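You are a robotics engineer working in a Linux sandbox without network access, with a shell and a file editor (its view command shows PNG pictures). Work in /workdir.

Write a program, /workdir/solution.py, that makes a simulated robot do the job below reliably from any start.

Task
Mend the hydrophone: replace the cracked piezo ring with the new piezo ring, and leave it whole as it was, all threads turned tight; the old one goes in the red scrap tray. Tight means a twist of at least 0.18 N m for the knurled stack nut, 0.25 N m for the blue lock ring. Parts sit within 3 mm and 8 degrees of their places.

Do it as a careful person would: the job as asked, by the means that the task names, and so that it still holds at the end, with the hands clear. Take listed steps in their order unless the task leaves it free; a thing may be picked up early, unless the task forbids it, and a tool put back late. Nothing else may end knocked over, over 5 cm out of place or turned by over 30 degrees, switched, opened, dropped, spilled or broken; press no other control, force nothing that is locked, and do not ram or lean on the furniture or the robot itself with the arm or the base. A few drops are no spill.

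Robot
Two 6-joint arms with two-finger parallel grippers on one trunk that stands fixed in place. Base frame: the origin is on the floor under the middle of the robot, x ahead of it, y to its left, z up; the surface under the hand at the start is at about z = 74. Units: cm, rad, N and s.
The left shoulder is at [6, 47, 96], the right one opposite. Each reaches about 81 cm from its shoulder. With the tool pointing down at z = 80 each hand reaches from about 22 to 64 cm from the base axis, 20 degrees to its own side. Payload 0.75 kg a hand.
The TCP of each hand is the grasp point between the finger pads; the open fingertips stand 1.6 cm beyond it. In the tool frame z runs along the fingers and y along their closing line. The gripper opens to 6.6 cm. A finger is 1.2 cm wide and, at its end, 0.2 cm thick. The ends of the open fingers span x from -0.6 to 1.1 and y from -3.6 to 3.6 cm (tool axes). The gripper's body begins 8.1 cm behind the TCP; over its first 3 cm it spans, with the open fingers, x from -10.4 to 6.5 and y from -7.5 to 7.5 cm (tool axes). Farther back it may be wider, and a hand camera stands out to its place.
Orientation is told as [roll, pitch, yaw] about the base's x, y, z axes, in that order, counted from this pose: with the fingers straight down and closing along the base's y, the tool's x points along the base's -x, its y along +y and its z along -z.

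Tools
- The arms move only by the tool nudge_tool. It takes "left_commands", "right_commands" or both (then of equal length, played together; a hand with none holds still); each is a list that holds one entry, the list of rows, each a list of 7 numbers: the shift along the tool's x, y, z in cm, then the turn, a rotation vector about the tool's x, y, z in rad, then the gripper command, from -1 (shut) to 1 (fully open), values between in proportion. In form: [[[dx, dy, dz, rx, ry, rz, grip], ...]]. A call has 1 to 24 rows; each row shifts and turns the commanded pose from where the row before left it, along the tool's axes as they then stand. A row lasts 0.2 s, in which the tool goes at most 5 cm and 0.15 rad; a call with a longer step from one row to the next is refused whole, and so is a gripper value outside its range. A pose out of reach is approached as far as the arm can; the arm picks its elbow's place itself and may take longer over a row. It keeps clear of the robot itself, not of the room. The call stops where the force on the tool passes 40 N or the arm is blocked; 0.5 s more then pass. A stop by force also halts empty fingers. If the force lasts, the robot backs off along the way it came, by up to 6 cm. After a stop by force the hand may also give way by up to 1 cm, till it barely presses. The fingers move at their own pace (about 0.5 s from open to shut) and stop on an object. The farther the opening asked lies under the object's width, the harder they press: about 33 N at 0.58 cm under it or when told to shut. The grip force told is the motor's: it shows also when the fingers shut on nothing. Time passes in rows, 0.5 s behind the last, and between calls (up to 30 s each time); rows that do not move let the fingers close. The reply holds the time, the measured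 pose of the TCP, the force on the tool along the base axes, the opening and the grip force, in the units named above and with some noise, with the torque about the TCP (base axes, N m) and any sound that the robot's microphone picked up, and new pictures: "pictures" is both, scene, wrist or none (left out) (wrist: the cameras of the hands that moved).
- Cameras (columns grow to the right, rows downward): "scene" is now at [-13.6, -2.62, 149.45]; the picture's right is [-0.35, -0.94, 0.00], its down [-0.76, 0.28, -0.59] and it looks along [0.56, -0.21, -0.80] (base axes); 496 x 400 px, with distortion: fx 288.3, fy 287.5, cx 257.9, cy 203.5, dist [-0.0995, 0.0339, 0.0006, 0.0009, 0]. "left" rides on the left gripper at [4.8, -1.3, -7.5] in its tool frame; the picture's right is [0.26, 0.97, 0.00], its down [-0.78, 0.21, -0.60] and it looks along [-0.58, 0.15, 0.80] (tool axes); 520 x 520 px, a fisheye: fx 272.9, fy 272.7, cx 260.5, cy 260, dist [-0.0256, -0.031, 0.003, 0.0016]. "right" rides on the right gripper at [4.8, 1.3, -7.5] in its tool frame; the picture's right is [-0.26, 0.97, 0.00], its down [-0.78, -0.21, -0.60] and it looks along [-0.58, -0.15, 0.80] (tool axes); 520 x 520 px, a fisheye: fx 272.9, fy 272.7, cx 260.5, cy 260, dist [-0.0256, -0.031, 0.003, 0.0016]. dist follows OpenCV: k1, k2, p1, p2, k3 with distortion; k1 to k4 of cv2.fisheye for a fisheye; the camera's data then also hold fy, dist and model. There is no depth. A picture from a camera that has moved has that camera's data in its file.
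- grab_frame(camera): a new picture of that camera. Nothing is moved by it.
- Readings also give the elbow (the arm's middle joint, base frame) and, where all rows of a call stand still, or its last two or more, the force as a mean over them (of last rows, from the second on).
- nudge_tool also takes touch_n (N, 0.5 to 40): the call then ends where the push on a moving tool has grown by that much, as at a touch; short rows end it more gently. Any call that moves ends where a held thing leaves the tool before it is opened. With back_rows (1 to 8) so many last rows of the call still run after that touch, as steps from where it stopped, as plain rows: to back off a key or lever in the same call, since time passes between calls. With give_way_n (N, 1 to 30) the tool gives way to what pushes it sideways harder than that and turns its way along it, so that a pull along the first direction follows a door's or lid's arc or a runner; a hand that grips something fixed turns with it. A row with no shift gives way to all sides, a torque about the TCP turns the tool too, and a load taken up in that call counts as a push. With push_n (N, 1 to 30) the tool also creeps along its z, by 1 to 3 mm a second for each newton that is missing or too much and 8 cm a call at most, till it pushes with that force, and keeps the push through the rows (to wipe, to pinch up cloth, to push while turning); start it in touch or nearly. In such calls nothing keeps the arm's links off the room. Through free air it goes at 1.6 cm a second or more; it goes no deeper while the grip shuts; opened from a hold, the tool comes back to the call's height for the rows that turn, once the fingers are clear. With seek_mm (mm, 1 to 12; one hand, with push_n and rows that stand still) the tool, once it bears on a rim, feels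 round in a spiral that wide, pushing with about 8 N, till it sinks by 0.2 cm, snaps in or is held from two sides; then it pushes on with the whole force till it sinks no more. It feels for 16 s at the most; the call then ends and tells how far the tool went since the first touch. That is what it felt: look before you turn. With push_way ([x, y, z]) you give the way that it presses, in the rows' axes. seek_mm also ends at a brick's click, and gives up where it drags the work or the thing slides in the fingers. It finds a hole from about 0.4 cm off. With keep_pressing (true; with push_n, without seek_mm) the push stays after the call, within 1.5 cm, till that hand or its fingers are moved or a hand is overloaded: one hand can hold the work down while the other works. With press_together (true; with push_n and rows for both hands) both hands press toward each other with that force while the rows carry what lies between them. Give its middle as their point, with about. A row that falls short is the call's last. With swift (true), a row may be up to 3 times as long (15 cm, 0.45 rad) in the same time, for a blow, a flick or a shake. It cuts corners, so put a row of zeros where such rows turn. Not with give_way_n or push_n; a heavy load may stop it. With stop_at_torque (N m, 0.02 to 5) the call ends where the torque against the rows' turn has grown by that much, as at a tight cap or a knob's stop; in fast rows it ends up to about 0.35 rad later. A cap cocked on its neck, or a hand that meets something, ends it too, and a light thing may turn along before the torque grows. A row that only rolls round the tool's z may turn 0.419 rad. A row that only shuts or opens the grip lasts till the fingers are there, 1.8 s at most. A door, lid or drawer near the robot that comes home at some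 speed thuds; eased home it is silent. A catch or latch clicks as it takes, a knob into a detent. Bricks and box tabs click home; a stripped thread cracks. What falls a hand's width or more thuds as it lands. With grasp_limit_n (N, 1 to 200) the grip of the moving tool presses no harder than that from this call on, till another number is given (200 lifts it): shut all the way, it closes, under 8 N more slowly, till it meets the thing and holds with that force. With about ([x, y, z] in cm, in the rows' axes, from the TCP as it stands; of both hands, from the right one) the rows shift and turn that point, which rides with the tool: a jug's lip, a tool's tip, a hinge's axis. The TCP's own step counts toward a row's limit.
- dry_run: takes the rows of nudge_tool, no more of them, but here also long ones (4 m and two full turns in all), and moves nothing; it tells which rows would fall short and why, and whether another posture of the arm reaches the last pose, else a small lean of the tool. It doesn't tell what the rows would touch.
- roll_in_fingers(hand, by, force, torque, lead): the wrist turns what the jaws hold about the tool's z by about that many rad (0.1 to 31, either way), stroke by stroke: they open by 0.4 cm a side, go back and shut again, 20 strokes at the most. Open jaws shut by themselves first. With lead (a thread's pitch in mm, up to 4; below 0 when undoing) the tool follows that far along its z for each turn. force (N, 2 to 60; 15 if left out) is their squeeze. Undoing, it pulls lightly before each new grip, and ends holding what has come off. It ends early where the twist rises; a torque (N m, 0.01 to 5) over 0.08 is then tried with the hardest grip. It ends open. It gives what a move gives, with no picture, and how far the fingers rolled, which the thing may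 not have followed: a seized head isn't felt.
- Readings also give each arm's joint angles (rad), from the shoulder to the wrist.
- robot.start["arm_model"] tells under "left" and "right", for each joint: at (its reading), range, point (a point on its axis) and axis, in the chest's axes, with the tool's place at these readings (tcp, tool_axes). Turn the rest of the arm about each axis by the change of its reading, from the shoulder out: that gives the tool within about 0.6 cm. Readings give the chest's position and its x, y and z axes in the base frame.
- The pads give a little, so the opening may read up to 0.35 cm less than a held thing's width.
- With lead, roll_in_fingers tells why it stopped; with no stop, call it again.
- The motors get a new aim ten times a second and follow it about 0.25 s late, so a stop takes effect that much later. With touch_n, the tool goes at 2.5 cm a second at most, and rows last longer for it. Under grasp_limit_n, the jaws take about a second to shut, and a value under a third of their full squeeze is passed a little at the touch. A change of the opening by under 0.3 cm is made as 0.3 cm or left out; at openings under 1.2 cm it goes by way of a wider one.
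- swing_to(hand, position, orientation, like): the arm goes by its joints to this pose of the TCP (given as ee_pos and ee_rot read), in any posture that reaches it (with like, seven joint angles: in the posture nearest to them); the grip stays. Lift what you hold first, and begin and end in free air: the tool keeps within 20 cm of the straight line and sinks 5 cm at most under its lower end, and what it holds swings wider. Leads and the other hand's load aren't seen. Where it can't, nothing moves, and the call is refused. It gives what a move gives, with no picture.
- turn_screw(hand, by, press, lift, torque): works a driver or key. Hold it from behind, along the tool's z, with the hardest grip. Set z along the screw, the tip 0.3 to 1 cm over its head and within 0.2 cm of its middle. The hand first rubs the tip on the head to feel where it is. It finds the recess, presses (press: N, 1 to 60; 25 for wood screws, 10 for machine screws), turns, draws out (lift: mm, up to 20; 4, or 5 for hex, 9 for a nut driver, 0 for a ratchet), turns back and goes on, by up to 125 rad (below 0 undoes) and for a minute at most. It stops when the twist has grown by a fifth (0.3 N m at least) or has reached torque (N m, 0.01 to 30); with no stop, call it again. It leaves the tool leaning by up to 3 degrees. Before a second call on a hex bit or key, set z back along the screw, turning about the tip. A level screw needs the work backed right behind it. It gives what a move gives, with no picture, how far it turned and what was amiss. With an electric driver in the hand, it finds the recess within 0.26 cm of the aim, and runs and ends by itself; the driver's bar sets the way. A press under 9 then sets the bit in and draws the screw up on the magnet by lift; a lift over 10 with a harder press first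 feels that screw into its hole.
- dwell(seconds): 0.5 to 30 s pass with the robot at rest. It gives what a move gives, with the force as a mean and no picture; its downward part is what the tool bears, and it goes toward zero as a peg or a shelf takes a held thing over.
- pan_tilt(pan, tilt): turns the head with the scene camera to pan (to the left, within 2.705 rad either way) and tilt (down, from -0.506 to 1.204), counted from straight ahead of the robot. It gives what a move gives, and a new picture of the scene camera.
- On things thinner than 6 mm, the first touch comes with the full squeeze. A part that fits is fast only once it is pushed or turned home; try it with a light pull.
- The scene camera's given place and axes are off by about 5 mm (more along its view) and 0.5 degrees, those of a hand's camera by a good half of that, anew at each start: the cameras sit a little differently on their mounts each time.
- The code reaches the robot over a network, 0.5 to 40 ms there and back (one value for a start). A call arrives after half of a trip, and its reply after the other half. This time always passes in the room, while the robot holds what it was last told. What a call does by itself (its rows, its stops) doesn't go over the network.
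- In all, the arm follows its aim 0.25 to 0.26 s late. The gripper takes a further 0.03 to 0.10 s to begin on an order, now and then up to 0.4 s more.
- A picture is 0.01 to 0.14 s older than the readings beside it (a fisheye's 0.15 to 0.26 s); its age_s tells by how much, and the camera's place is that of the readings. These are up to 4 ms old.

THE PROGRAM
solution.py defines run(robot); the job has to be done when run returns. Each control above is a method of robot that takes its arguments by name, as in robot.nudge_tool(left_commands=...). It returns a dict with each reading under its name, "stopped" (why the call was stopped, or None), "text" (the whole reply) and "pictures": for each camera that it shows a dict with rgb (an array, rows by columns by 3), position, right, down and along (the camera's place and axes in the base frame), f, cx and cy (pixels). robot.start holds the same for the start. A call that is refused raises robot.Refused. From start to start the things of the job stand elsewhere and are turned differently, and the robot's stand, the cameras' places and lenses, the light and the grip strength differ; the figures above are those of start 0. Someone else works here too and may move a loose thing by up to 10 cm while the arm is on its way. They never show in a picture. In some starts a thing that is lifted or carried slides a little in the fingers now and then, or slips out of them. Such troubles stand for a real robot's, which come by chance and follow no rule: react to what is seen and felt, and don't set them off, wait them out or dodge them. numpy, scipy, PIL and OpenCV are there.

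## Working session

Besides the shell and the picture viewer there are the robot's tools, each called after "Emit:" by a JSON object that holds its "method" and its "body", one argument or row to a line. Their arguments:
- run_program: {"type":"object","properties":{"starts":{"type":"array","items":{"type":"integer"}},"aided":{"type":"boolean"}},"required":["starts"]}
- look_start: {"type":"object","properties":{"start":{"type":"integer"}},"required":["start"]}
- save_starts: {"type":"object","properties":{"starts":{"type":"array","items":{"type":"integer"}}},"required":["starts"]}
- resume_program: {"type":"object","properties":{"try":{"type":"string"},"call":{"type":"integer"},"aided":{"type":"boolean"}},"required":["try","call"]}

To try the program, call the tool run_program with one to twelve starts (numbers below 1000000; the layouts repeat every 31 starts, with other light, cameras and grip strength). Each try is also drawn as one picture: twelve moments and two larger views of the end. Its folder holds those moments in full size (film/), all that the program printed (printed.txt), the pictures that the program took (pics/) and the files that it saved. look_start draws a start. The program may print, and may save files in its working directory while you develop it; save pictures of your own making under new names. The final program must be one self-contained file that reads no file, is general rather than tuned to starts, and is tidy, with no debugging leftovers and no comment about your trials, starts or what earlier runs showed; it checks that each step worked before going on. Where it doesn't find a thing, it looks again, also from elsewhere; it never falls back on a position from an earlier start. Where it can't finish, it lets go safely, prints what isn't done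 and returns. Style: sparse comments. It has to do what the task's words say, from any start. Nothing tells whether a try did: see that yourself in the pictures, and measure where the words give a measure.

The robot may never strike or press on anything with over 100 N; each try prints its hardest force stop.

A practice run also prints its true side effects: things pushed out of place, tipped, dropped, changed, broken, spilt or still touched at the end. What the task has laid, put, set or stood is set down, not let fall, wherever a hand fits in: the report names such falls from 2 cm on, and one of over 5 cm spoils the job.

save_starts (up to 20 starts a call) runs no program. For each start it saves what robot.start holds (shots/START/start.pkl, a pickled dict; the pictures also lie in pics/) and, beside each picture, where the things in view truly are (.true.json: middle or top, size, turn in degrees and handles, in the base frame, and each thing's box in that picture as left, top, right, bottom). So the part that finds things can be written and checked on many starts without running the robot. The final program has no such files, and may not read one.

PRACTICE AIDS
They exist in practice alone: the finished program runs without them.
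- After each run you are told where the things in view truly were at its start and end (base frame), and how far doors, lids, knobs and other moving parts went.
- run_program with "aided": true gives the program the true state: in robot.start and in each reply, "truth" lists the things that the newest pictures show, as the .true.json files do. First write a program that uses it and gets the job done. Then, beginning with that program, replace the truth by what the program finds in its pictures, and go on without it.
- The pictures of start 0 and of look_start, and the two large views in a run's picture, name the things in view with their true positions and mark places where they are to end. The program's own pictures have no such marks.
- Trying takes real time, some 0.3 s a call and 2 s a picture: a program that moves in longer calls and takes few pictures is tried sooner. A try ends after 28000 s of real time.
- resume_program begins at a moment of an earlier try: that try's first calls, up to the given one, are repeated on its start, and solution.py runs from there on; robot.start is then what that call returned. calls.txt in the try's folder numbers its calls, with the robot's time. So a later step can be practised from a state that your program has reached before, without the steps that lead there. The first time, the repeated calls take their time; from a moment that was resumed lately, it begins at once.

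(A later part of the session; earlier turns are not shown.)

```bash
cd /workdir; sed -n 1,50p src/k_job.py; cat src/d_arm.py src/i_part.py
```

```text
GLAND_WIDTHS = (0.98, 1.7)
BODY_WIDTHS = (4.6, 5.5)
# Ways to take a toppled part: heading toward its top (1) or its foot (-1), and the leans to pick it up and put it down.
CAP_TIPS = [(-1, 50, -40), (1, -45, 45), *[(way, lean, lean) for lean in (0, 20, -20, 40, -40) for way in (-1, 1)]]
DISC_TIPS = [(way, *leans) for leans in ((15, -35), (0, 45), (-20, 30), (30, -20), (45, -5)) for way in (-1, 1)]


class Handling(Bench):
    """Moving the whole hydrophone and loose parts."""

    def __init__(self, robot):
        super().__init__(robot)
        self.plan = self.origin = self.first_gland = self.held = None

    def take_body(self, arm, R):
        """Take the hydrophone by its lock ring or its bare body; gives the way from its foot to the fingertips."""
        whole = self.stack and self.stack[-1].shape is CAGE
        level, widths = (RING_THREAD.level, RING_THREAD.widths) if whole else (3.5, BODY_WIDTHS)
        arm.opening = OPENING
        self.go(arm, self.foot + (WHOLE.top + 3.5) * UP, R)
        self.see_hydrophone(arm.look())
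        p = self.foot + level * UP + 0.3 * R[:, 2] * [1, 1, 0]
        arm.settle(p + 8.5 * UP, R, 0.4)
        arm.land(p, R, p[2] + 0.9, 0.3)
        if not arm.grip(200, *widths):
            raise Trouble('the hydrophone could not be gripped')
        return p - self.foot

    def let_body_go(self, arm, hold):
        self.foot = at(arm.p - hold, TABLE)
        arm.relax()
        arm.open()
        self.rise(arm)

    def drag(self, arm, route):
        blocks = surroundings(self.mat, max(p[0] for p in route) + 5)
        points = [at(p, TABLE + RING_THREAD.level) for p in route]
        choices = [tool(arm.facing(route[1]) + swing, lean) for lean in LEANS for swing in rad([0, 20, -20, 40, -40])]
        R = next((R for R in choices if clearance(*hand_balls(points, R, OPENING), blocks).min() > 0.5
                  and all(arm.reaches(p, R, CRUISE + 1.5) for p in points)), None)
        if R is None:
            raise Trouble('the hydrophone is out of reach')
        hold = self.take_body(arm, R)
        way = arm.line(route[1] + hold, R, 0.6)
        arm.follow(way + arm.line(route[2] + hold, R, 0.6, way[-1]))
        self.let_body_go(arm, hold)

    def swivel(self, by):


# How far each joint's command has to lead before friction lets the joint go.
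PLAY = np.array([6.0, 14.0, 7.5, 1.6, 1.6, 5.0]) * 1e-3
SAG = np.array([0, -0.006, 0, 0, 0, 0])
SOFTNESS = np.array([0, 3.8, 4.4, 0, 0, 0]) * 1e-5  # rad per N cm
PACE = np.array([0.14, 0.14, 0.14, 0.2, 0.2, 0.35])
OPENING = 6.6
WRIST = 21.


class Link:
    """The robot, and its newest readings."""

    def __init__(self, robot):
        self.robot, self.reply = robot, robot.start

    def call(self, name, **arguments):
        try:
            reply = getattr(self.robot, name)(**arguments)
        except self.robot.Refused as refusal:
            raise Trouble(f'{name} was refused: {refusal}') from None
        if 'left_ee_pos' in reply:
            self.reply = reply
        return reply


class Arm:
    """One arm. Joints q are the motors' readings plus the offsets found by calibration."""

    def __init__(self, link, side):
        self.link, self.side = link, side
        self.kin = Kinematics(link.robot.start, side)
        self.offset = np.zeros(6)
        self.opening = self.told = OPENING
        self.least_width = -1.
        self.solved = (None, None)
        self.command, self.bias = self.read_pose(), np.zeros(3)
        self.sights, self.mount_score = [], 0.
        view = View(link.robot.start['pictures'][side])
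        p, R = self.read_pose()
        self.eye, self.gaze = self.mount = (view.p - p) @ R, R.T @ view.R

    def reading(self, name):
        return self.link.reply[f'{self.side}_{name}']

    def read_pose(self):
        R = Rotation.from_euler('xyz', self.reading('ee_rot')).as_matrix() @ DOWN
        return self.reading('ee_pos') + R @ PAD, R

    @property
    def motors(self):
        """The joint readings are coarse; the tool's reading refines them."""
        if self.solved[0] != self.link.reply['t']:
            coarse = np.array(self.reading('joint angles'))[self.kin.used]
            self.solved = self.link.reply['t'], self.kin.inverse(*self.read_pose(), coarse)[0]
        return self.solved[1]

    @property
    def q(self):
        return self.motors + self.offset

    @property
    def p(self):
        return self.kin.forward(self.q)[0]

    @property
    def R(self):
        return self.kin.forward(self.q)[1]

    @property
    def width(self):
        return self.reading('grip_width')

    @property
    def push(self):
        return self.reading('wrist_force')[2]

    @property
    def twist(self):
        return self.reading('ft_torque')[2]

    def facing(self, p):
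        return bearing(p - self.kin.shoulder)

    def solve(self, p, R, near=None, room=0.06):
        """Joints for a pose, or None. Without near, the usual elbow-up posture with the wrist bent down."""
        if near is None:
            near = np.array([self.facing(p - WRIST * R[:, 2]) * self.kin.axes[0][2], 0.5, 1.3, 0, 1.2, 0])
            for _ in range(2):
                near[5] += rotvec(self.kin.forward(near)[1].T @ R)[2]
            q, miss = self.kin.inverse(p, R, near)
            q[5] = wrap(q[5])
            miss += q[4] < 0.25
        else:
            q, miss = self.kin.inverse(p, R, near)
        return q if miss < 0.02 and self.kin.room(q - self.offset) > room else None

    def reaches(self, p, R, *levels):
        """True if the pose, also at these other levels, leaves all joints some room and the elbow bent."""
        if gap(p - WRIST * R[:, 2], self.kin.shoulder) > 64:
            return False
        return all(q is not None and q[2] > 0.45 for q in (self.solve(at(p, z), R, room=0.12) for z in (p[2], *levels)))

    def line(self, p, R, step, start=None):
        """Joints along the straight way to a pose."""
        q = self.q if start is None else start
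        p0, R0 = self.kin.forward(q)
        turn, way = rotvec(R0.T @ R), []
        for s in np.linspace(0, 1, 2 + int(max(norm(p - p0) / step, norm(turn) / 0.12)))[1:]:
            q = self.solve(p0 + s * (p - p0), R0 @ rotation(s * turn), q, room=0.01)
            if q is None:
                raise Trouble(f'the {self.side} hand cannot reach {np.round(p, 1)}')
            way.append(q)
        return way

    def ascent(self, level):
        """Joints straight up to a level, or up and a little back where the arm is stretched."""
        for back in range(8):
            p = at(self.p, level) - back * heading(self.facing(self.p))
            q = self.solve(p, self.R, self.q, room=0.01)
            if q is not None and q[2] > 0.3:
                break
        return self.line(p, self.R, 3.)

    def sweep(self, p, R, start, haste):
        """Joints on the way to a pose in free air: the tool goes straight and turns as the joints do."""
        q = self.solve(p, R)
        if q is None:
            raise Trouble(f'the {self.side} hand cannot reach {np.round(p, 1)}')
        p0, way = self.kin.forward(start)[0], []
        for s in np.linspace(0, 1, 2 + int(max(norm(p - p0) / 4, np.abs((q - start) / PACE).max()) / haste))[1:]:
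            between = start + s * (q - start)
            straight = self.solve(p0 + s * (p - p0), self.kin.forward(between)[1], between)
            way.append(between if straight is None else straight)
        return way

    def send(self, aims=(), may_stop=False, **options):
        """Command motor angles in turn; a plain number among them is an opening for the jaws."""
        if self.opening != self.told or not len(aims):
            aims = [self.opening, *aims]
        rows = []
        for aim in aims:
            p0, R0 = self.command
            if np.isscalar(aim):
                self.opening = self.told = aim
            else:
                p, R = self.kin.forward(aim + SAG)
                self.command = p + self.bias, R
            p, R = self.command
            shift, turn = (p - R @ PAD - p0 + R0 @ PAD) @ R0, rotvec(R0.T @ R)
            n = 1 + int(max(norm(shift) / 4.9, norm(turn) / (0.44 if options.get('swift') else 0.148)))
            grip = float(np.clip(2 * self.opening / OPENING - 1, -1, 1))
            rows += [[*(shift @ rotation(turn * i / n) / n).tolist(), *(turn / n).tolist(), grip] for i in range(n)]
        for chunk in np.array_split(rows, 1 + (len(rows) - 1) // 24):
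            reply = self.link.call('nudge_tool', **{f'{self.side}_commands': [chunk.tolist()]}, **options)
            stop = 'out of reach' if 'out of reach' in reply['text'] else reply['stopped']
            if stop:
                self.command, self.bias = self.read_pose(), np.zeros(3)
                break
        if self.width < self.least_width:
            self.least_width = -1.
            raise Dropped(f'the {self.side} hand lost its load at {np.round(self.p, 1)}')
        if stop and not may_stop:
            raise Trouble(f'the {self.side} hand was stopped at {np.round(self.p, 1)}: {stop}')
        return reply

    def follow(self, way, exact=False, **options):
        """Take the joints along a way, leading each by its play; an exact move ends in the middle of the play."""
        rest, lead, aims = self.motors, np.zeros(6), []
        for q in way:
            if np.isscalar(q):
                aims.append(q)
                continue
            moves = np.abs(q - self.offset - rest) > 0.2 * PLAY
            lead = np.where(moves, np.sign(q - self.offset - rest), lead)
            if exact and not aims:
                aims.append(rest + 0.8 * lead * PLAY)
            rest = np.where(moves, q - self.offset, rest)
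            aims.append(rest + lead * PLAY)
        return self.send([*aims, aims[-1], *[rest + 0.3 * lead * PLAY] * exact], **options)

    def shift(self, p, R=None, step=3., **options):
        return self.follow(self.line(p, self.R if R is None else R, step), **options)

    def settle(self, p, R, within=0.1, step=1., tries=5):
        """Move till the readings agree with a pose; true if they do. Only then is what the misses taught kept."""
        bias = self.bias
        for tried in range(tries + 1):
            if norm((self.p - p) / within) < 1 and norm(rotvec(self.R.T @ R)) < 0.04:
                return True
            if tried < tries:
                self.follow(self.line(p, R, step), exact=True)
                miss = np.clip(p - self.p, -0.6, 0.6)
                self.bias = self.bias + np.where(np.abs(miss) > 0.25, 0.7, 0.35) * miss
        if norm(self.p - p) > 0.25:
            self.bias = bias
        return False

    def land(self, p, R, top, within):
        """Bring the open fingers down past a level to p, afresh from above if they catch on something."""
        for slack in (1, 1.3, 1.8):
            if slack > 1:
                self.shift(at(self.p, top + 1.4), R)
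            if self.p[2] > top:
                self.settle(at(p, top + 0.6), R, 0.35, 2.5, tries=3)
            self.settle(p, R, within, tries=3)
            if norm((self.p - p) / within) < slack:
                return
        raise Trouble(f'the {self.side} fingers do not come to rest at {np.round(p, 1)}')

    def orbit(self, p, yaw, by, step, rise=0., start=None):
        """Joints that turn the upright tool about the vertical through p."""
        q, way = self.q if start is None else start, []
        for s in np.linspace(0, 1, 2 + int(abs(by) / step))[1:]:
            q = self.solve(p + s * rise * UP, tool(yaw + s * by), q, room=0.01)
            if q is None:
                raise Trouble(f'the {self.side} wrist cannot turn that far')
            way.append(q)
        return way

    def pressing(self, way, force):
        """A way along a surface, with the joints strained so that the tool bears straight down on it."""
        return [q - force * SOFTNESS * self.kin.forward(q, True)[2][2] for q in way]

    def go(self, p, R, level, haste=1.):
        """Up to a level, across and down again, unless the hand is as good as there."""
        way = [self.q]
        if gap(self.p, p) > 4 or norm(rotvec(self.R.T @ R)) > 0.3:
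            if self.p[2] < level - 0.7:
                way += self.ascent(level)
                way += way[-1:]
            way += self.sweep(at(p, max(level, p[2])), R, way[-1], haste)
        if norm(self.kin.forward(way[-1])[0] - p) > 0.8:
            way += way[1:][-1:] + self.line(p, R, 3., way[-1])
        if way[1:]:
            self.follow(way[1:], swift=True)
        if norm(self.p - p) > 2.5:
            raise Trouble(f'the {self.side} arm got no further than {np.round(self.p, 1)}')

    def open(self, opening=OPENING):
        self.opening, self.least_width = opening, -1.
        self.send()

    def grip(self, force, low, high):
        """Shut the jaws; true if they stop between these widths."""
        self.opening = 0.
        self.send(grasp_limit_n=force)
        held = low <= self.width <= high
        self.least_width = low - 0.3 if held else -1.
        return held

    def relax(self):
        """Take the strain off whatever the hand touches."""
        self.send([self.motors])

    def look(self):
        view = View(self.send(pictures='wrist')['pictures'][self.side])
        view.motors, view.width = self.motors, self.width
        return self.posed(view)

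    def posed(self, view):
        p, R = self.kin.forward(view.motors + self.offset)
        view.p, view.R, view.hand = p + R @ self.eye, R @ self.gaze, (p, R, view.width)
        return view


STUD_TOP = 10.9
CAP_TOP = 11.8
# The level at which it is gripped when tight, pitch, turns, the widths that the jaws read on it, least twist in N m.
Thread = namedtuple('Thread', 'level pitch turns widths twist')
NUT_THREAD = Thread(10.45, 0.1, 6., (2.2, 2.58), 0.18)
RING_THREAD = Thread(4.6, 0.2, 3., (5.3, 5.9), 0.25)
CAP = Shape([(1.84, 0, 0, 6.52)], [(1.84, 0), (1.84, 6.52), (1.51, 7.)], [(1.84, 0, 6.52)], 7.)
CAGE = Shape([(2.117, 1.9, 5.9, 7.8)], [(2.117, 7.8), (1.898, 7.8)], [(2.117, 5.9, 7.8)], 7.8)


def disc(radius, height):
    rims = [(radius, height), (radius, 0), (0.31, height)]
    return Shape([(radius, 0.31, 0, height)], rims, [(radius, 0, height)], height)


def stack_top(stack):
    return stack[-1].seat + stack[-1].height if stack else 5.5


def flange(stack):
    """The top of the body, which the discs of this stack hide in part."""
    return Shape([(2.44, 0, 0, 4.8), (1.45, 0, 4.8, stack_top(stack))], [(2.44, 4.8)], [], 4.8)


class Part:
    """Its seat is its height on the hydrophone; the fingertips take it at depth under its top and read width."""

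    def __init__(self, name, shape, seat, depth, width, force=200, thread=None, mark=None):
        self.name, self.shape, self.seat, self.width, self.mark = name, shape, seat, width, mark
        self.force, self.thread, self.height, self.opening = force, thread, shape.top, width + 1.7
        self.grip = (shape.top - depth) * UP
        self.radius, self.skirt = (2.9, 0.6) if shape is CAGE else (shape.solids[0][0], 0.)
        self.foot = self.spot = self.hang = None
        self.undone, self.askew = 0., False

    def block(self):
        return post(self.foot, self.radius, TABLE + self.height)

    def middle(self, fit):
        """The place on the bench under the middle of a fit."""
        return at(fit.foot + self.height / 2 * fit.axis, TABLE)


def piezo(name, seat):
    return Part(name, disc(1.418, 1.4), seat, 0.95, 2.7, 20)


def hydrophone():
    """What sits on the body, from the bottom up. The blue lock ring comes off with the cage."""
    return [piezo('lower piezo ring', 5.5), Part('brass electrode', disc(1.385, 0.8), 6.9, 0.45, 2.7, mark='brass'),
            piezo('upper piezo ring', 7.7), Part('green insulator', disc(1.4, 1.), 9.1, 0.65, 2.7, mark='green'),
            Part('stack nut', disc(1.27, 0.9), 10.1, 0.55, 2.45, thread=NUT_THREAD),
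            Part('black cap', CAP, 4.8, 2., 3.55), Part('yellow cage', CAGE, 4.8, 1.3, 4.15, thread=RING_THREAD)]
```

```bash
cd /workdir; cat src/a_geom.py src/c_shape.py src/e_find.py; cat dev/wrap.py dev/g4.py
```

```text
"""Replace the cracked piezo ring of the hydrophone. Lengths in cm, angles in rad."""
from collections import namedtuple
from copy import copy
from functools import partial
from itertools import product

import cv2
import numpy as np
from scipy.ndimage import maximum_filter
from scipy.optimize import least_squares
from scipy.spatial.transform import Rotation

TABLE = 74.0
PAD = np.array([0.37, 0, 1.6])  # from the TCP to the middle of the fingertips: the point that all poses refer to
UP = np.array([0., 0., 1.])
DOWN = np.diag([-1., 1., -1.])
norm = np.linalg.norm
rad = np.radians
TURN = 2 * np.pi


class Trouble(Exception):
    """A step could not be finished."""


class Dropped(Trouble):
    """What the hand held has left it."""


def unit(v):
    return v / norm(v, axis=-1, keepdims=True)


def wrap(a):
    return (a + np.pi) % (2 * np.pi) - np.pi


def rotation(v):
    return cv2.Rodrigues(np.asarray(v, float))[0]


def rotvec(R):
    return Rotation.from_matrix(R).as_rotvec()


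def heading(a):
    return np.array([np.cos(a), np.sin(a), 0.])


def bearing(v):
    return np.arctan2(v[1], v[0])


def at(xy, z):
    return np.array([xy[0], xy[1], z], float)


def gap(a, b):
    return np.hypot(a[0] - b[0], a[1] - b[1])


def tool(yaw, lean=0.):
    """Fingers down, leaning forward along yaw; the camera trails and the bracket leads."""
    return rotation(yaw * UP) @ rotation([0, -lean, 0]) @ DOWN


def flipped(yaw, lean):
    """As tool(), rolled by half a turn: the camera is on top."""
    return tool(yaw, lean) @ np.diag([-1., -1., 1.])


def upright(axis):
    """The least rotation that takes the vertical to axis."""
    return rotation(np.cross(UP, axis) / np.sinc(np.arccos(np.clip(axis[2], -1, 1)) / np.pi))


class Kinematics:
    def __init__(self, start, side):
        model = start['arm_model'][side]
        self.used = [i for i, a in enumerate(model['axis']) if norm(a) > 0.5]
        axes, origin = np.array(start['chest axes'], float).T, np.array(start['chest position'], float)
        self.zero = np.array(model['at'])[self.used]
        self.range = np.array(model['range'])[self.used]
        self.points = np.array(model['point'])[self.used] @ axes.T + origin
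        self.axes = unit(np.array(model['axis'])[self.used] @ axes.T)
        self.frame = Rotation.from_matrix(axes @ np.array(model['tool_axes']).T).as_matrix()
        self.pad = axes @ np.array(model['tcp']) + origin + self.frame @ PAD
        self.shoulder = self.points[1]

    def forward(self, q, jacobian=False):
        R, t, axes, points = np.eye(3), np.zeros(3), [], []
        for axis, point, angle in zip(self.axes, self.points, q - self.zero):
            axes.append(R @ axis)
            points.append(R @ point + t)
            Q = rotation(axis * angle)
            t, R = R @ (point - Q @ point) + t, R @ Q
        p = R @ self.pad + t
        if not jacobian:
            return p, R @ self.frame
        axes = np.array(axes)
        return p, R @ self.frame, np.vstack([np.cross(axes, p - np.array(points)).T, axes.T])

    def inverse(self, p, R, q):
        """Joints for a pose near q, and the error that is left."""
        weight = np.array([1, 1, 1, 30, 30, 30.])
        q = np.array(q, float)
        for _ in range(40):
            p0, R0, J = self.forward(q, True)
            e = np.r_[p - p0, rotvec(R @ R0.T)] * weight
            if norm(e) < 1e-3:
                break
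            J = J * weight[:, None]
            step = np.linalg.solve(J.T @ J + 0.05 * np.eye(6), J.T @ e)
            q = q + step * min(1, 0.3 / np.abs(step).max())
        return q, norm(e)

    def room(self, q):
        return min((q - self.range[:, 0]).min(), (self.range[:, 1] - q).min())




# A turned shape, heights from its foot: solids (radius, bore, bottom, top), rims (radius, height) and
# sides (radius, bottom, top).
Shape = namedtuple('Shape', 'solids rims sides top')
Fit = namedtuple('Fit', 'foot axis score')


def unhidden(shape, points, eye):
    """Which points the shape does not hide from the eye, all in the shape's own frame."""
    seen, ray = np.ones(len(points), bool), eye - points
    rise = np.where(np.abs(ray[:, 2]) < 1e-6, 1e-6, ray[:, 2])
    nearest = -(points[:, :2] * ray[:, :2]).sum(1) / ((ray[:, :2] ** 2).sum(1) + 1e-9)
    for r, bore, z0, z1 in shape.solids:
        ends = (np.array([[z0 + 0.02], [z1 - 0.02]]) - points[:, 2]) / rise
        enter, leave = np.maximum(ends.min(0), 0), np.minimum(ends.max(0), 1)
        first, closest, last = (norm(points[:, :2] + s[:, None] * ray[:, :2], axis=1)
                                for s in (enter, np.clip(nearest, enter, leave), leave))
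        seen &= (leave <= enter) | (closest > r - 0.01) | (np.maximum(first, last) < bore)
    return seen


def outline(shape, foot, axis, view):
    """Points and tangents of the edges that the view can see, in the shape's own frame."""
    Q = upright(axis)
    eye = (view.p - foot) @ Q
    points, tangents = [], []
    for r, z in shape.rims:
        a = np.linspace(0, 2 * np.pi, int(14 + 18 * r), endpoint=False)
        points.append(np.c_[r * np.cos(a), r * np.sin(a), np.full(len(a), z)])
        tangents.append(np.c_[-np.sin(a), np.cos(a), 0 * a])
    for r, z0, z1 in shape.sides:
        if gap(eye, (0, 0)) > 1.1 * r:
            z = np.linspace(z0, z1, int(4 + 3 * (z1 - z0)))[1:-1]
            for s in (-1, 1):
                a = bearing(eye) + s * np.arccos(r / gap(eye, (0, 0)))
                points.append(r * heading(a) + z[:, None] * UP)
                tangents.append(np.tile(s * UP, (len(z), 1)))
    points, tangents = np.vstack(points), np.vstack(tangents)
    seen = view.sees(points @ Q.T + foot) & unhidden(shape, points, eye)
    return points[seen], tangents[seen]


def edge_scorer(view, blur):
    """A function that tells how well sets of points lie on edges of the right direction."""
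    smooth = cv2.GaussianBlur(view.image, (0, 0), blur)
    gx, gy = cv2.Sobel(smooth, cv2.CV_32F, 1, 0, scale=0.125), cv2.Sobel(smooth, cv2.CV_32F, 0, 1, scale=0.125)
    tensor = np.dstack([(gx * gx).sum(2), (gx * gy).sum(2), (gy * gy).sum(2)])

    def score(points, normal):
        J, (nx, ny) = view.sample(tensor, view.project(points)), normal.T
        across = np.maximum(J[..., 0] * nx * nx + 2 * J[..., 1] * nx * ny + J[..., 2] * ny * ny, 0)
        total = J[..., 0] + J[..., 2] + 1e-6
        return ((across / total) ** 8 * np.sqrt(total) / (np.sqrt(total) + 12 / blur)).mean(-1)
    return score


def search(view, shape, foot, axis, side, rise, tilt, count=10):
    """The likeliest poses on a grid: shifted by up to side and rise, then tilted about the top."""
    own, tangents = outline(shape, foot, axis, view)
    high = np.flatnonzero(own[:, 2] > (shape.top - 2 if tilt else -1))
    if len(high) < 12:
        return []
    points, top = own @ upright(axis).T, foot + shape.top * axis
    normal = view.normals(points + foot, tangents @ upright(axis).T)[1]
    pixel = norm(top - view.p) / view.f[0]
    step = max(1.2 * pixel, side / 36)
    span = np.arange(-np.ceil(side / step), np.ceil(side / step) + 1) * step
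    ray = (top - view.p) / max(view.p[2] - top[2], 0.3 * norm(top - view.p))
    depths = np.linspace(-rise, rise, 1 + 2 * int(np.ceil(rise / 0.4)))
    shifts = np.stack(np.meshgrid(span, span, [0.], indexing='ij'), -1) + depths[:, None] * ray
    high, score = high[::1 + len(high) // 70], edge_scorer(view, 0.5 * step / pixel)
    merit = np.array([score(points[high] + foot + row[..., None, :], normal[high]) for row in shifts])
    merit -= 0.02 * (norm(shifts[..., :2], axis=-1) / side) ** 2
    peaks = merit == maximum_filter(merit, 3)
    span = np.linspace(-tilt, tilt, 1 + 2 * int(tilt / 0.015))
    axes = unit(axis + np.array([[x, y, 0] for x in span for y in span]))
    leaning = np.array([(own - shape.top * UP) @ upright(axis).T for axis in axes])
    poses = []
    for shift in shifts[peaks][np.argsort(-merit[peaks])[:count]]:
        axis = axes[np.argmax(score(leaning + top + shift, normal))]
        poses.append((top + shift - shape.top * axis, axis))
    return poses


def refine(view, shape, foot, axis, spread, tilt):
    """Pull a pose onto the edges; spread (x, y, z) and tilt say how far it may be off."""
    middle = foot + shape.top * axis
    sigma = np.r_[spread, tilt, tilt] + 1e-5
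    x, score = np.zeros(5), 0.

    def pose(x):
        a = unit(axis + [x[3], x[4], 0])
        return middle + x[:3] - shape.top * a, a

    for reach in (2, 2, 1.5, 1.5):
        f, a = pose(x)
        points, tangents = outline(shape, f, a, view)
        if len(points) < 12:
            return Fit(f, a, 0.)
        Q = upright(a)
        uv, normal = view.normals(points @ Q.T + f, tangents @ Q.T)
        offset, strength = view.edges(uv, normal, reach)
        moved = [pose(x + d) for d in 1e-4 * np.eye(5)]
        J = np.array([((view.project(points @ upright(a).T + f) - uv) * normal).sum(1) for f, a in moved]).T / 1e-4
        step = np.zeros(5)
        for _ in range(5):
            w = strength ** 2 / (strength ** 2 + 60) / (1 + ((J @ step - offset) / (0.3 * reach)) ** 2)
            step = np.linalg.solve(J.T * w @ J + np.diag(sigma ** -2), J.T @ (w * offset) - x / sigma ** 2)
        x = x + step
        score = np.mean(np.exp(-((J @ step - offset) / 0.7) ** 2) * strength ** 2 / (strength ** 2 + 20))
    in_sight = len(points) / sum(14 + 18 * r for r, _ in shape.rims)
    return Fit(*pose(x), score * min(1, in_sight / 0.3))


def locate(view, shape, foot, side, rise=0.4, tilt=0.):
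    """The best fit of a shape that stands about upright near foot, or None. Hops shake it off neighbouring edges."""
    def best(poses):
        fits = [refine(view, shape, *pose, [0.5, 0.5, 0.1 + rise / 2], 0.02 + tilt / 2) for pose in poses]
        return max(fits, key=lambda fit: fit.score, default=Fit(foot, UP, 0.))

    fit = best(search(view, shape, foot, UP, side, rise, tilt))
    for _ in range(4):
        ray = fit.foot + shape.top * fit.axis - view.p
        hops = [0.011 * norm(ray) * heading(a) + s * min(0.05 * norm(ray), rise) * unit(ray)
                for a in np.arange(6) * np.pi / 3 for s in (-1, 0, 1)]
        other = best([(fit.foot + hop, fit.axis) for hop in hops])
        if other.score < fit.score + 0.01:
            break
        fit = other
    return fit if fit.score > 0.35 else None


def stands_out(view, shape, fit):
    """True if a shape on its side differs in colour from what is round it, as a mere edge or corner does not."""
    along, across = (shape.top / 2 + 1.2) * fit.axis, (shape.solids[0][0] + 0.7) * np.cross(UP, fit.axis)
    points = fit.foot + shape.top / 2 * fit.axis + np.mgrid[-1:2, -1:2].reshape(2, -1).T @ np.array([along, across])
    colour = np.log(view.sample(view.image, view.project(points)) + 10)
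    return view.sees(points).all() and np.sort(norm(colour - colour[4], axis=1))[2] > 0.15


def locate_toppled(view, shape, place, side):
    """The best fit of a shape that lies on its side near a place, or None."""
    middle, fits = at(place, TABLE + shape.solids[0][0]), []
    for axis in map(heading, np.arange(24) * TURN / 24):
        poses = search(view, shape, middle - shape.top / 2 * axis, axis, side, 0., 0., 2)
        fits += [refine(view, shape, *pose, [0.5, 0.5, 0.2], 0.15) for pose in poses]
    fit = max(fits, key=lambda fit: fit.score, default=None)
    return fit if fit and fit.score > 0.5 and stands_out(view, shape, fit) else None


def standing(view, shape, fit, level, doubt=1.):
    """The foot of a fitted shape, slid along the line of sight to a known level unless that is further than doubt."""
    top = fit.foot + shape.top * fit.axis
    if abs(fit.foot[2] - level) < doubt:
        top = view.on_level(view.project(top), level + shape.top)
    return top - shape.top * UP


WHOLE = Shape([(2.6, 0, 0, 4.2), (2.83, 0, 4.2, 5.6), (2.1, 0, 5.6, 10.7), (1.75, 0, 10.7, 11.5),
               (2.117, 1.9, 10.7, 12.6)],
              [(2.117, 12.6), (1.898, 12.6), (1.75, 11.5), (2.83, 5.6), (2.83, 4.2)],
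              [(2.117, 10.7, 12.6), (2.83, 4.2, 5.6)], 12.6)
GLAND_LEVEL = 2.1
TRAY_HALF, TRAY_FLOOR, TRAY_HEIGHT = (5.5, 4.25), 0.4, 2.4
CELL = 0.25
BENCH = np.stack(np.mgrid[20:78:CELL, -56:46:CELL], -1)
Mat = namedtuple('Mat', 'front right left')
Tray = namedtuple('Tray', 'middle angle')


def from_above(view, z):
    """Log colours of the bench as the view shows it at a level, and the cells that it does see."""
    X = np.dstack([BENCH, np.full(BENCH.shape[:2], z)])
    return np.log(view.sample(view.image, view.project(X)) + 10), view.sees(X)


def mat_mask(colour, seen):
    r, g, b = np.moveaxis(colour, -1, 0)
    middle = seen & (b - r > 0.15) & (np.abs(BENCH - (42, -8)) < (12, 18)).all(-1)
    return (b - r > 0.3 * np.median(np.r_[(b - r)[middle], 0.5])) & (b - g > -0.02)


def find_mat(view):
    mask = mat_mask(*from_above(view, TABLE))
    x, y = BENCH[:, 0, 0], BENCH[0, :, 1]
    across = cv2.medianBlur((mask[(x > 31) & (x < 54)].mean(0) > 0.2).astype(np.uint8)[None], 13)[0]
    right, left = y[(across == 0) & (y < -8)].max(initial=y[0]), y[(across == 0) & (y > -8)].min(initial=y[-1])
    along = mask[:, (y > right) & (y < left)].mean(1)
    return Mat(x[(along < 0.4) & (x < 36)].max(initial=x[0]), right, left) if left - right > 30 else None


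def over_mat(mat, xy, margin):
    return (xy[..., 0] > mat.front + margin) & (xy[..., 1] > mat.right + margin) & (xy[..., 1] < mat.left - margin)


def largest_patch(mask, bridge):
    """Cells of the largest patch, with gaps of up to bridge closed."""
    joined = cv2.dilate(mask.astype(np.uint8), np.ones((int(bridge / CELL) | 1,) * 2, np.uint8))
    labels = cv2.connectedComponents(joined)[1] * mask
    return BENCH[labels == 1 + np.bincount(labels.ravel(), minlength=2)[1:].argmax()]


def find_cage(view, mat):
    """The hydrophone's foot, roughly, from the yellow of its cage."""
    colour, seen = from_above(view, TABLE + 10)
    r, g, b = np.moveaxis(colour, -1, 0)
    hue = (r - g > -0.12) & (r + b - 2 * g < -0.1) & (b < cv2.blur(b, (49, 49)) - 0.3)
    yellow = (g - b) * (hue & seen & over_mat(mat, BENCH, -3) & (BENCH[..., 0] < 64))
    cells = largest_patch(yellow > max(0.15, np.sort(yellow, None)[-60] / 3), 1.3)
    return at(cells.mean(0), TABLE) if len(cells) * CELL ** 2 > 3 else None


def find_tray(view, mat):
    colour, seen = from_above(view, TABLE + TRAY_HEIGHT / 2)
    r, g, b = np.moveaxis(colour, -1, 0)
    cells = largest_patch(seen & over_mat(mat, BENCH, -3.5) & (r - g > 0.15) & (r + b - 2 * g > 0.2), 0.8)
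    if len(cells) < 100:
        return None
    corners = cv2.boxPoints(cv2.minAreaRect(cells.astype(np.float32)))
    short, long = sorted(np.diff(corners[:3], axis=0), key=norm)
    return Tray(at(corners.mean(0), TABLE), bearing(long)) if 7.5 < norm(short) and 10 < norm(long) < 15 else None


def find_strays(view, mat, known, white, radius=2.4, beyond=0.):
    """Things within a radius that the known blocks do not account for, on or beyond the mat, the plainest first."""
    colour, seen = from_above(view, TABLE + 0.8)
    on_mat, inner = mat_mask(colour, seen), cv2.blur(colour, (5, 5))
    steps = np.round(radius / CELL * np.array([heading(a)[:2] for a in np.arange(12) * np.pi / 6])).astype(int)
    around = np.array([np.roll(colour, s, (0, 1)) for s in steps])
    merit = np.sort(inner.min(-1) - around.min(-1) if white else norm(around - inner, axis=-1), 0)[1]
    merit = cv2.GaussianBlur(np.maximum(merit, 0), (0, 0), 1.5)
    if beyond:
        seen &= over_mat(Mat(mat.front, mat.right - beyond, mat.left + beyond), BENCH, 0)
    else:
        seen &= over_mat(mat, BENCH, -3) & (np.sum([np.roll(on_mat, s, (0, 1)) for s in steps], 0) > 1)
    merit *= seen & (BENCH[..., 0] < 72)
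    peaks = (merit > (0.06 if white else 0.15)) & (merit == cv2.dilate(merit, np.ones((13, 13), np.uint8)))
    places = [at(xy, TABLE) for xy in BENCH[peaks][np.argsort(-merit[peaks])]]
    return [p for p in places if clearance(np.linspace(p + 0.8 * UP, view.p, 120), 0, known) > 0.5]


def marking(view, top):
    """What tells a disc from the others on its top face, or None if that looks plain."""
    X = top + np.array([[r * heading(a) for a in np.arange(72) * TURN / 72] for r in (0.6, 0.75, 0.9, 1.05)])
    colour = np.log(view.sample(view.image, view.project(X)) + 10)
    (r, g, b), light = np.median(colour, (0, 1)), colour.mean(-1)
    line = np.median((np.minimum(np.roll(light, 4, 1), np.roll(light, -4, 1)) - light).max(1))
    return 'green' if g - r > 0.22 and g - b > 0.1 else 'brass' if g - b > 0.42 else 'cracks' if line > 0.2 else None


def find_gland(views, foot):
    """The way that the black cable gland points, or None."""
    angles = np.arange(180) * np.pi / 90
    X = foot + GLAND_LEVEL * UP + np.array([[r * heading(a) for r in (3.3, 3.6, 3.9)] for a in angles])
    merit, count = np.zeros(180), np.zeros(180)
    for view in views:
        seen = (view.sees(X) & unhidden(WHOLE, (X - foot).reshape(-1, 3), view.p - foot).reshape(180, 3)).all(1)
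        colour = np.log(view.sample(view.image, view.project(X)) + 10).mean(1)
        light = colour.max(1) + 2 * np.ptp(colour, axis=1)  # a shadow may be as dark, but keeps its hue
        seen = seen & np.roll(seen, 8) & np.roll(seen, -8)
        merit += seen * (np.minimum(np.roll(light, 8), np.roll(light, -8)) - light)
        count += seen
    merit = np.convolve(np.tile(merit / np.maximum(count, 1), 3), np.hanning(11) / 5, 'same')[180:360]
    return angles[merit.argmax()] if merit.max() > 0.3 else None


import pickle, time, traceback, sys, os, io
np.set_printoptions(precision=2, suppress=True, linewidth=220)
T0 = time.time()
DBG = open('dbg.txt', 'w')
def dbg(*a): __import__('builtins').print(*a, file=DBG, flush=True)
class Logged:
    def __init__(s, robot, base=0):
        s._r = robot; s.start = robot.start; s.Refused = robot.Refused; s.log = [('start', {}, robot.start)]; s.base = base; s.truth = {}
    @property
    def n(s): return s.base + len(s.log) - 1
    def __getattr__(s, name):
        f = getattr(s._r, name)
        def g(**kw):
            t0 = time.time(); r = f(**kw); r['wall'] = time.time() - t0; s.log.append((name, kw, r)); s.truth.update(truths(r))
            if r.get('stopped') or r.get('heard'): dbg('   !! #%d' % s.n, str(r.get('stopped')).replace('; the commanded pose is now the measured one', ''), r.get('heard'))
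            return r
        return g
    def save(s): pickle.dump(s.log, open('log.pkl', 'wb'))
def truths(r): return {t['name'] + ('*' if t['name'] == 'piezo ring' and t['centre'][2] > 78 else ''): t for t in r.get('truth', []) if 'centre' in t}
def tr(r, *keys):
    return '; '.join('%s %s y%d t%d' % (n.split()[-1] if 'piezo' not in n else n[:7], t['centre'], t['yaw'], t['tilt']) for n, t in truths(r).items() if any(k in n for k in keys or ('hydrophone b', 'hydrophone c', 'lock', 'cage', 'nut', 'insul', 'electr', 'piezo r')))
def show(a, tag=''):
    dbg('  ', tag, '#%d' % a.link.robot.n, a.side[0], a.p, 'yaw %.0f' % np.degrees(bearing(-a.R[:, 0])), 'F', a.reading('wrist_force'), 'T', a.reading('ft_torque'), 'w', a.width)
VIEWS = []; FITS = []; JOB = []
def hook(owner, name, after):
    f = owner[name] if isinstance(owner, dict) else getattr(owner, name)
    def g(*a, **k):
        r = f(*a, **k); after(r, *a, **k); return r
    if isinstance(owner, dict): owner[name] = g
    else: setattr(owner, name, g)
def light(v):
    v = copy(v); del v.image; return v
def _fit(r, view, shape, foot, *a):
    if r is None: r = Fit(foot, UP, 0.)
    FITS.append((light(view), shape, r, getattr(view, 'n', JOB[0].link.robot.n)))
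    dbg('     fit #%d' % FITS[-1][3], 'h%.1f' % shape.top, r.foot, 'tilt', np.degrees(r.axis[:2]).round(1) if r.axis[2] > .5 else 'SIDE %.0f' % np.degrees(bearing(r.axis)), 's %.2f' % r.score)
def _look(v, a): v.n = a.link.robot.n; v.side = a.side; v.truth = truths(a.link.reply); VIEWS.append(light(v))
hook(globals(), 'locate', _fit); hook(globals(), 'locate_toppled', _fit); hook(Arm, 'look', _look)
hook(globals(), 'fit_mount', lambda r, a, v: dbg('   mount %.2f' % a.mount_score, a.side, a.eye))
hook(globals(), 'fit_joints', lambda r, a: dbg('   joints', a.side, r[0], r[1].round(1), np.degrees(a.offset)))
hook(globals(), 'find_gland', lambda r, *a: dbg('   gland', r and round(np.degrees(r)), tr(JOB[0].link.reply, 'body')))
hook(globals(), 'find_tray', lambda r, *a: dbg('   tray', r, tr(JOB[0].link.reply, 'tray')))
hook(globals(), 'find_strays', lambda r, *a: dbg('   strays', *r[:4]))
hook(globals(), 'make_plan', lambda r, *a: dbg('   plan', r.worker.side, r.station, round(np.degrees(r.heading)), r.margin, 'via', r.route[1], 'spots', *[p[:2] for p in r.spots]))
_print = print
def print(*a, **k):
    _print(*a, **k)
    if not k: dbg('PRINT', *a)
hook(Arm, 'grip', lambda r, a, *k: show(a, 'grip' if r else 'GRIP FAILED'))
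class Pk(pickle.Pickler):
    def persistent_id(s, o):
        if isinstance(o, Link): return 'link'
        for n in ('CAP', 'CAGE', 'NUT_THREAD', 'RING_THREAD'):
            if o is globals()[n]: return n
        if type(o) in (Shape, Mat, Tray, Plan): return (type(o).__name__, *o)
        if type(o) in (Arm, Part, Kinematics, Job): return None
    def reducer_override(s, o):
        if type(o) in (Arm, Part, Kinematics, Job): return (dict, ((('__class', type(o).__name__), ('__dict', o.__dict__)),))
        return NotImplemented
def thaw(o, seen):
    if id(o) in seen: return seen[id(o)]
    if isinstance(o, dict) and '__class' in o:
        x = seen[id(o)] = object.__new__(globals()[o['__class']]); x.__dict__.update({k: thaw(v, seen) for k, v in o['__dict'].items()}); return x
    if type(o) is tuple: return tuple(thaw(v, seen) for v in o)
    if type(o) is list: return [thaw(v, seen) for v in o]
    if isinstance(o, Plan): return Plan(*[thaw(v, seen) for v in o])
    return o
def checkpoint(job, name):
    r = job.link.robot; job.t = job.link.reply['t']; job.n = r.n; job.step = name; [a.motors for a in job.arms]
    Pk(open('ck_%d.pkl' % r.n, 'wb')).dump(job); dbg('== %s done #%d t=%.0f real %.0f calls %.0f' % (name, r.n, job.t, time.time() - T0, sum(x[2].get('wall', 0) for x in r.log)), tr({'truth': list(r.truth.values())}, 'body'))
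def begin(robot):
    if robot.start['t'] == 0:
        JOB.append(Job(Logged(robot))); return JOB[0]
    import glob
    for f in sorted(glob.glob('/workdir/runs/*/ck_*.pkl'), key=os.path.getmtime)[::-1]:
        link = Link(Logged(robot)); u = pickle.Unpickler(open(f, 'rb'))
        u.persistent_load = lambda i: link if i == 'link' else globals()[i] if isinstance(i, str) else globals()[i[0]](*i[1:])
        job = thaw(u.load(), {})
        if abs(job.t - robot.start['t']) < 0.3 and all(norm(a.kin.forward(a.solved[1])[0] - a.read_pose()[0]) < 0.3 for a in job.arms):
            link.robot.base = job.n; dbg('resumed', f, job.step); JOB.append(job); return job
    raise Exception('no checkpoint')
def finish(job):
    job.link.robot.save()
    light = lambda v: {k: x for k, x in v.__dict__.items() if k != 'image'}
    pickle.dump(([light(v) for v in VIEWS], [(light(v), tuple(s), tuple(f), n) for v, s, f, n in FITS]), open('views.pkl', 'wb'))
def steps(robot, table, first=id):
    job = begin(robot); first(job); names = [n for n, _ in table]; t0 = time.time()
    try:
        for name, f in table[names.index(job.step) + 1 if hasattr(job, 'step') else 0:]:
            f(job); checkpoint(job, name)
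    except Exception:
        dbg(traceback.format_exc()); print(traceback.format_exc()[-200:]); checkpoint(job, getattr(job, 'step', None))
    finally:
        finish(job); dbg('real %.0f s' % (time.time() - t0))
KEY = {'new piezo ring': 'piezo ring', 'lower piezo ring': 'piezo', 'upper piezo ring': 'piezo', 'brass electrode': 'electr', 'green insulator': 'insul', 'stack nut': 'stack nut', 'black cap': 'phone cap', 'yellow cage': 'cage'}
def tru(j, *k): return tr(j.link.reply, *k)
def near(j, part, a):
    return tr({'truth': [t for t in j.link.reply.get('truth', []) if gap(t.get('centre', (0, 0)), a.p) < 3 and KEY[part.name] in t['name'] and abs(t['centre'][2] - a.p[2] + part.grip[2] - part.height / 2) < 1 + part.skirt * 5]})
def body(j): return tru(j, 'hydrophone b')[5:]
hook(Assembly, 'line_up', lambda r, j, part, *a: dbg('   lined up', part.name, r[0], 'hang', part.hang, 'tilt', np.degrees(rotvec(r[1] @ j.worker.R.T)).round(1), near(j, part, j.worker)))
hook(Assembly, 'find_cracked', lambda r, j: dbg('   cracked', r.name, tru(j, 'cracked')))
def _shift(r, a, p, *k, **o):
    j = JOB[0]; h = j.held; dbg('     shift #%d' % a.link.robot.n, 'to', p, 'off', a.p - p, 'F', a.reading('wrist_force'), h and near(j, h[1], a), body(j)[-7:])
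hook(Arm, 'shift', _shift)
hook(Assembly, 'wiggle', lambda r, j, p, *k: dbg('     WIGGLE #%d' % j.link.robot.n, 'off', j.worker.p - p, 'F', j.worker.reading('wrist_force'), near(j, j.held[1], j.worker), body(j)[-7:]))
hook(Assembly, 'comes_up', lambda r, j, pull: dbg('     comes_up', pull, r))
hook(Assembly, 'lower', lambda r, j, part, *k: dbg('   lowered', part.name, 'to %.2f' % r))
hook(Arm, 'settle', lambda r, a, p, *k, **o: dbg('     settle #%d' % a.link.robot.n, r, a.p - p, 'bias', a.bias))
hook(Turning, 'turn', lambda r, j, part, way, **o: dbg('     turn #%d' % j.link.robot.n, 'u %.2f' % part.undone, 'yaw %.2f' % j.yaw, r, j.worker.p, 'Tz', j.worker.twist, 'Fz', j.worker.push, j.worker.width, tru(j, 'stack nut' if part.thread is NUT_THREAD else 'lock'), body(j)))
hook(Turning, 'twist', lambda r, j, part: dbg('   TWIST', part.name, r, 'u %.2f' % part.undone, 'idle %.2f' % np.median(j.idle_twists)))
def _lay(r, j, spot, R): dbg('   laid', j.lying[-1].name, j.lying[-1].foot)
hook(Handling, 'lay', _lay)
def name(j):
    j.cracked = j.attempt(j.find_cracked); j.new.seat, j.cracked.mark = j.cracked.seat, 'cracks'
def off(i): return lambda j: (j.cracked is None or i >= j.parts.index(j.cracked)) and j.attempt(j.take_off, j.parts[i])
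def on(i): return lambda j: i >= j.parts.index(j.cracked) and j.attempt(j.put_on, j.new if j.parts[i] is j.cracked else j.parts[i])
TABLE_ = [('setup', lambda j: j.attempt(j.set_up)), ('off6', off(6)), ('off5', off(5)), ('name', name)]
TABLE_ += [('off%d' % i, off(i)) for i in range(4, -1, -1)] + [('on%d' % i, on(i)) for i in range(7)]
TABLE_ += [('unhold', lambda j: j.attempt(j.unhold)), ('scrap', lambda j: j.attempt(j.scrap, j.cracked)), ('back', lambda j: j.attempt(j.put_back)), ('home', Job.withdraw)]
def run(robot):
    dbg(time.ctime()); steps(robot, TABLE_); dbg(time.ctime())
```

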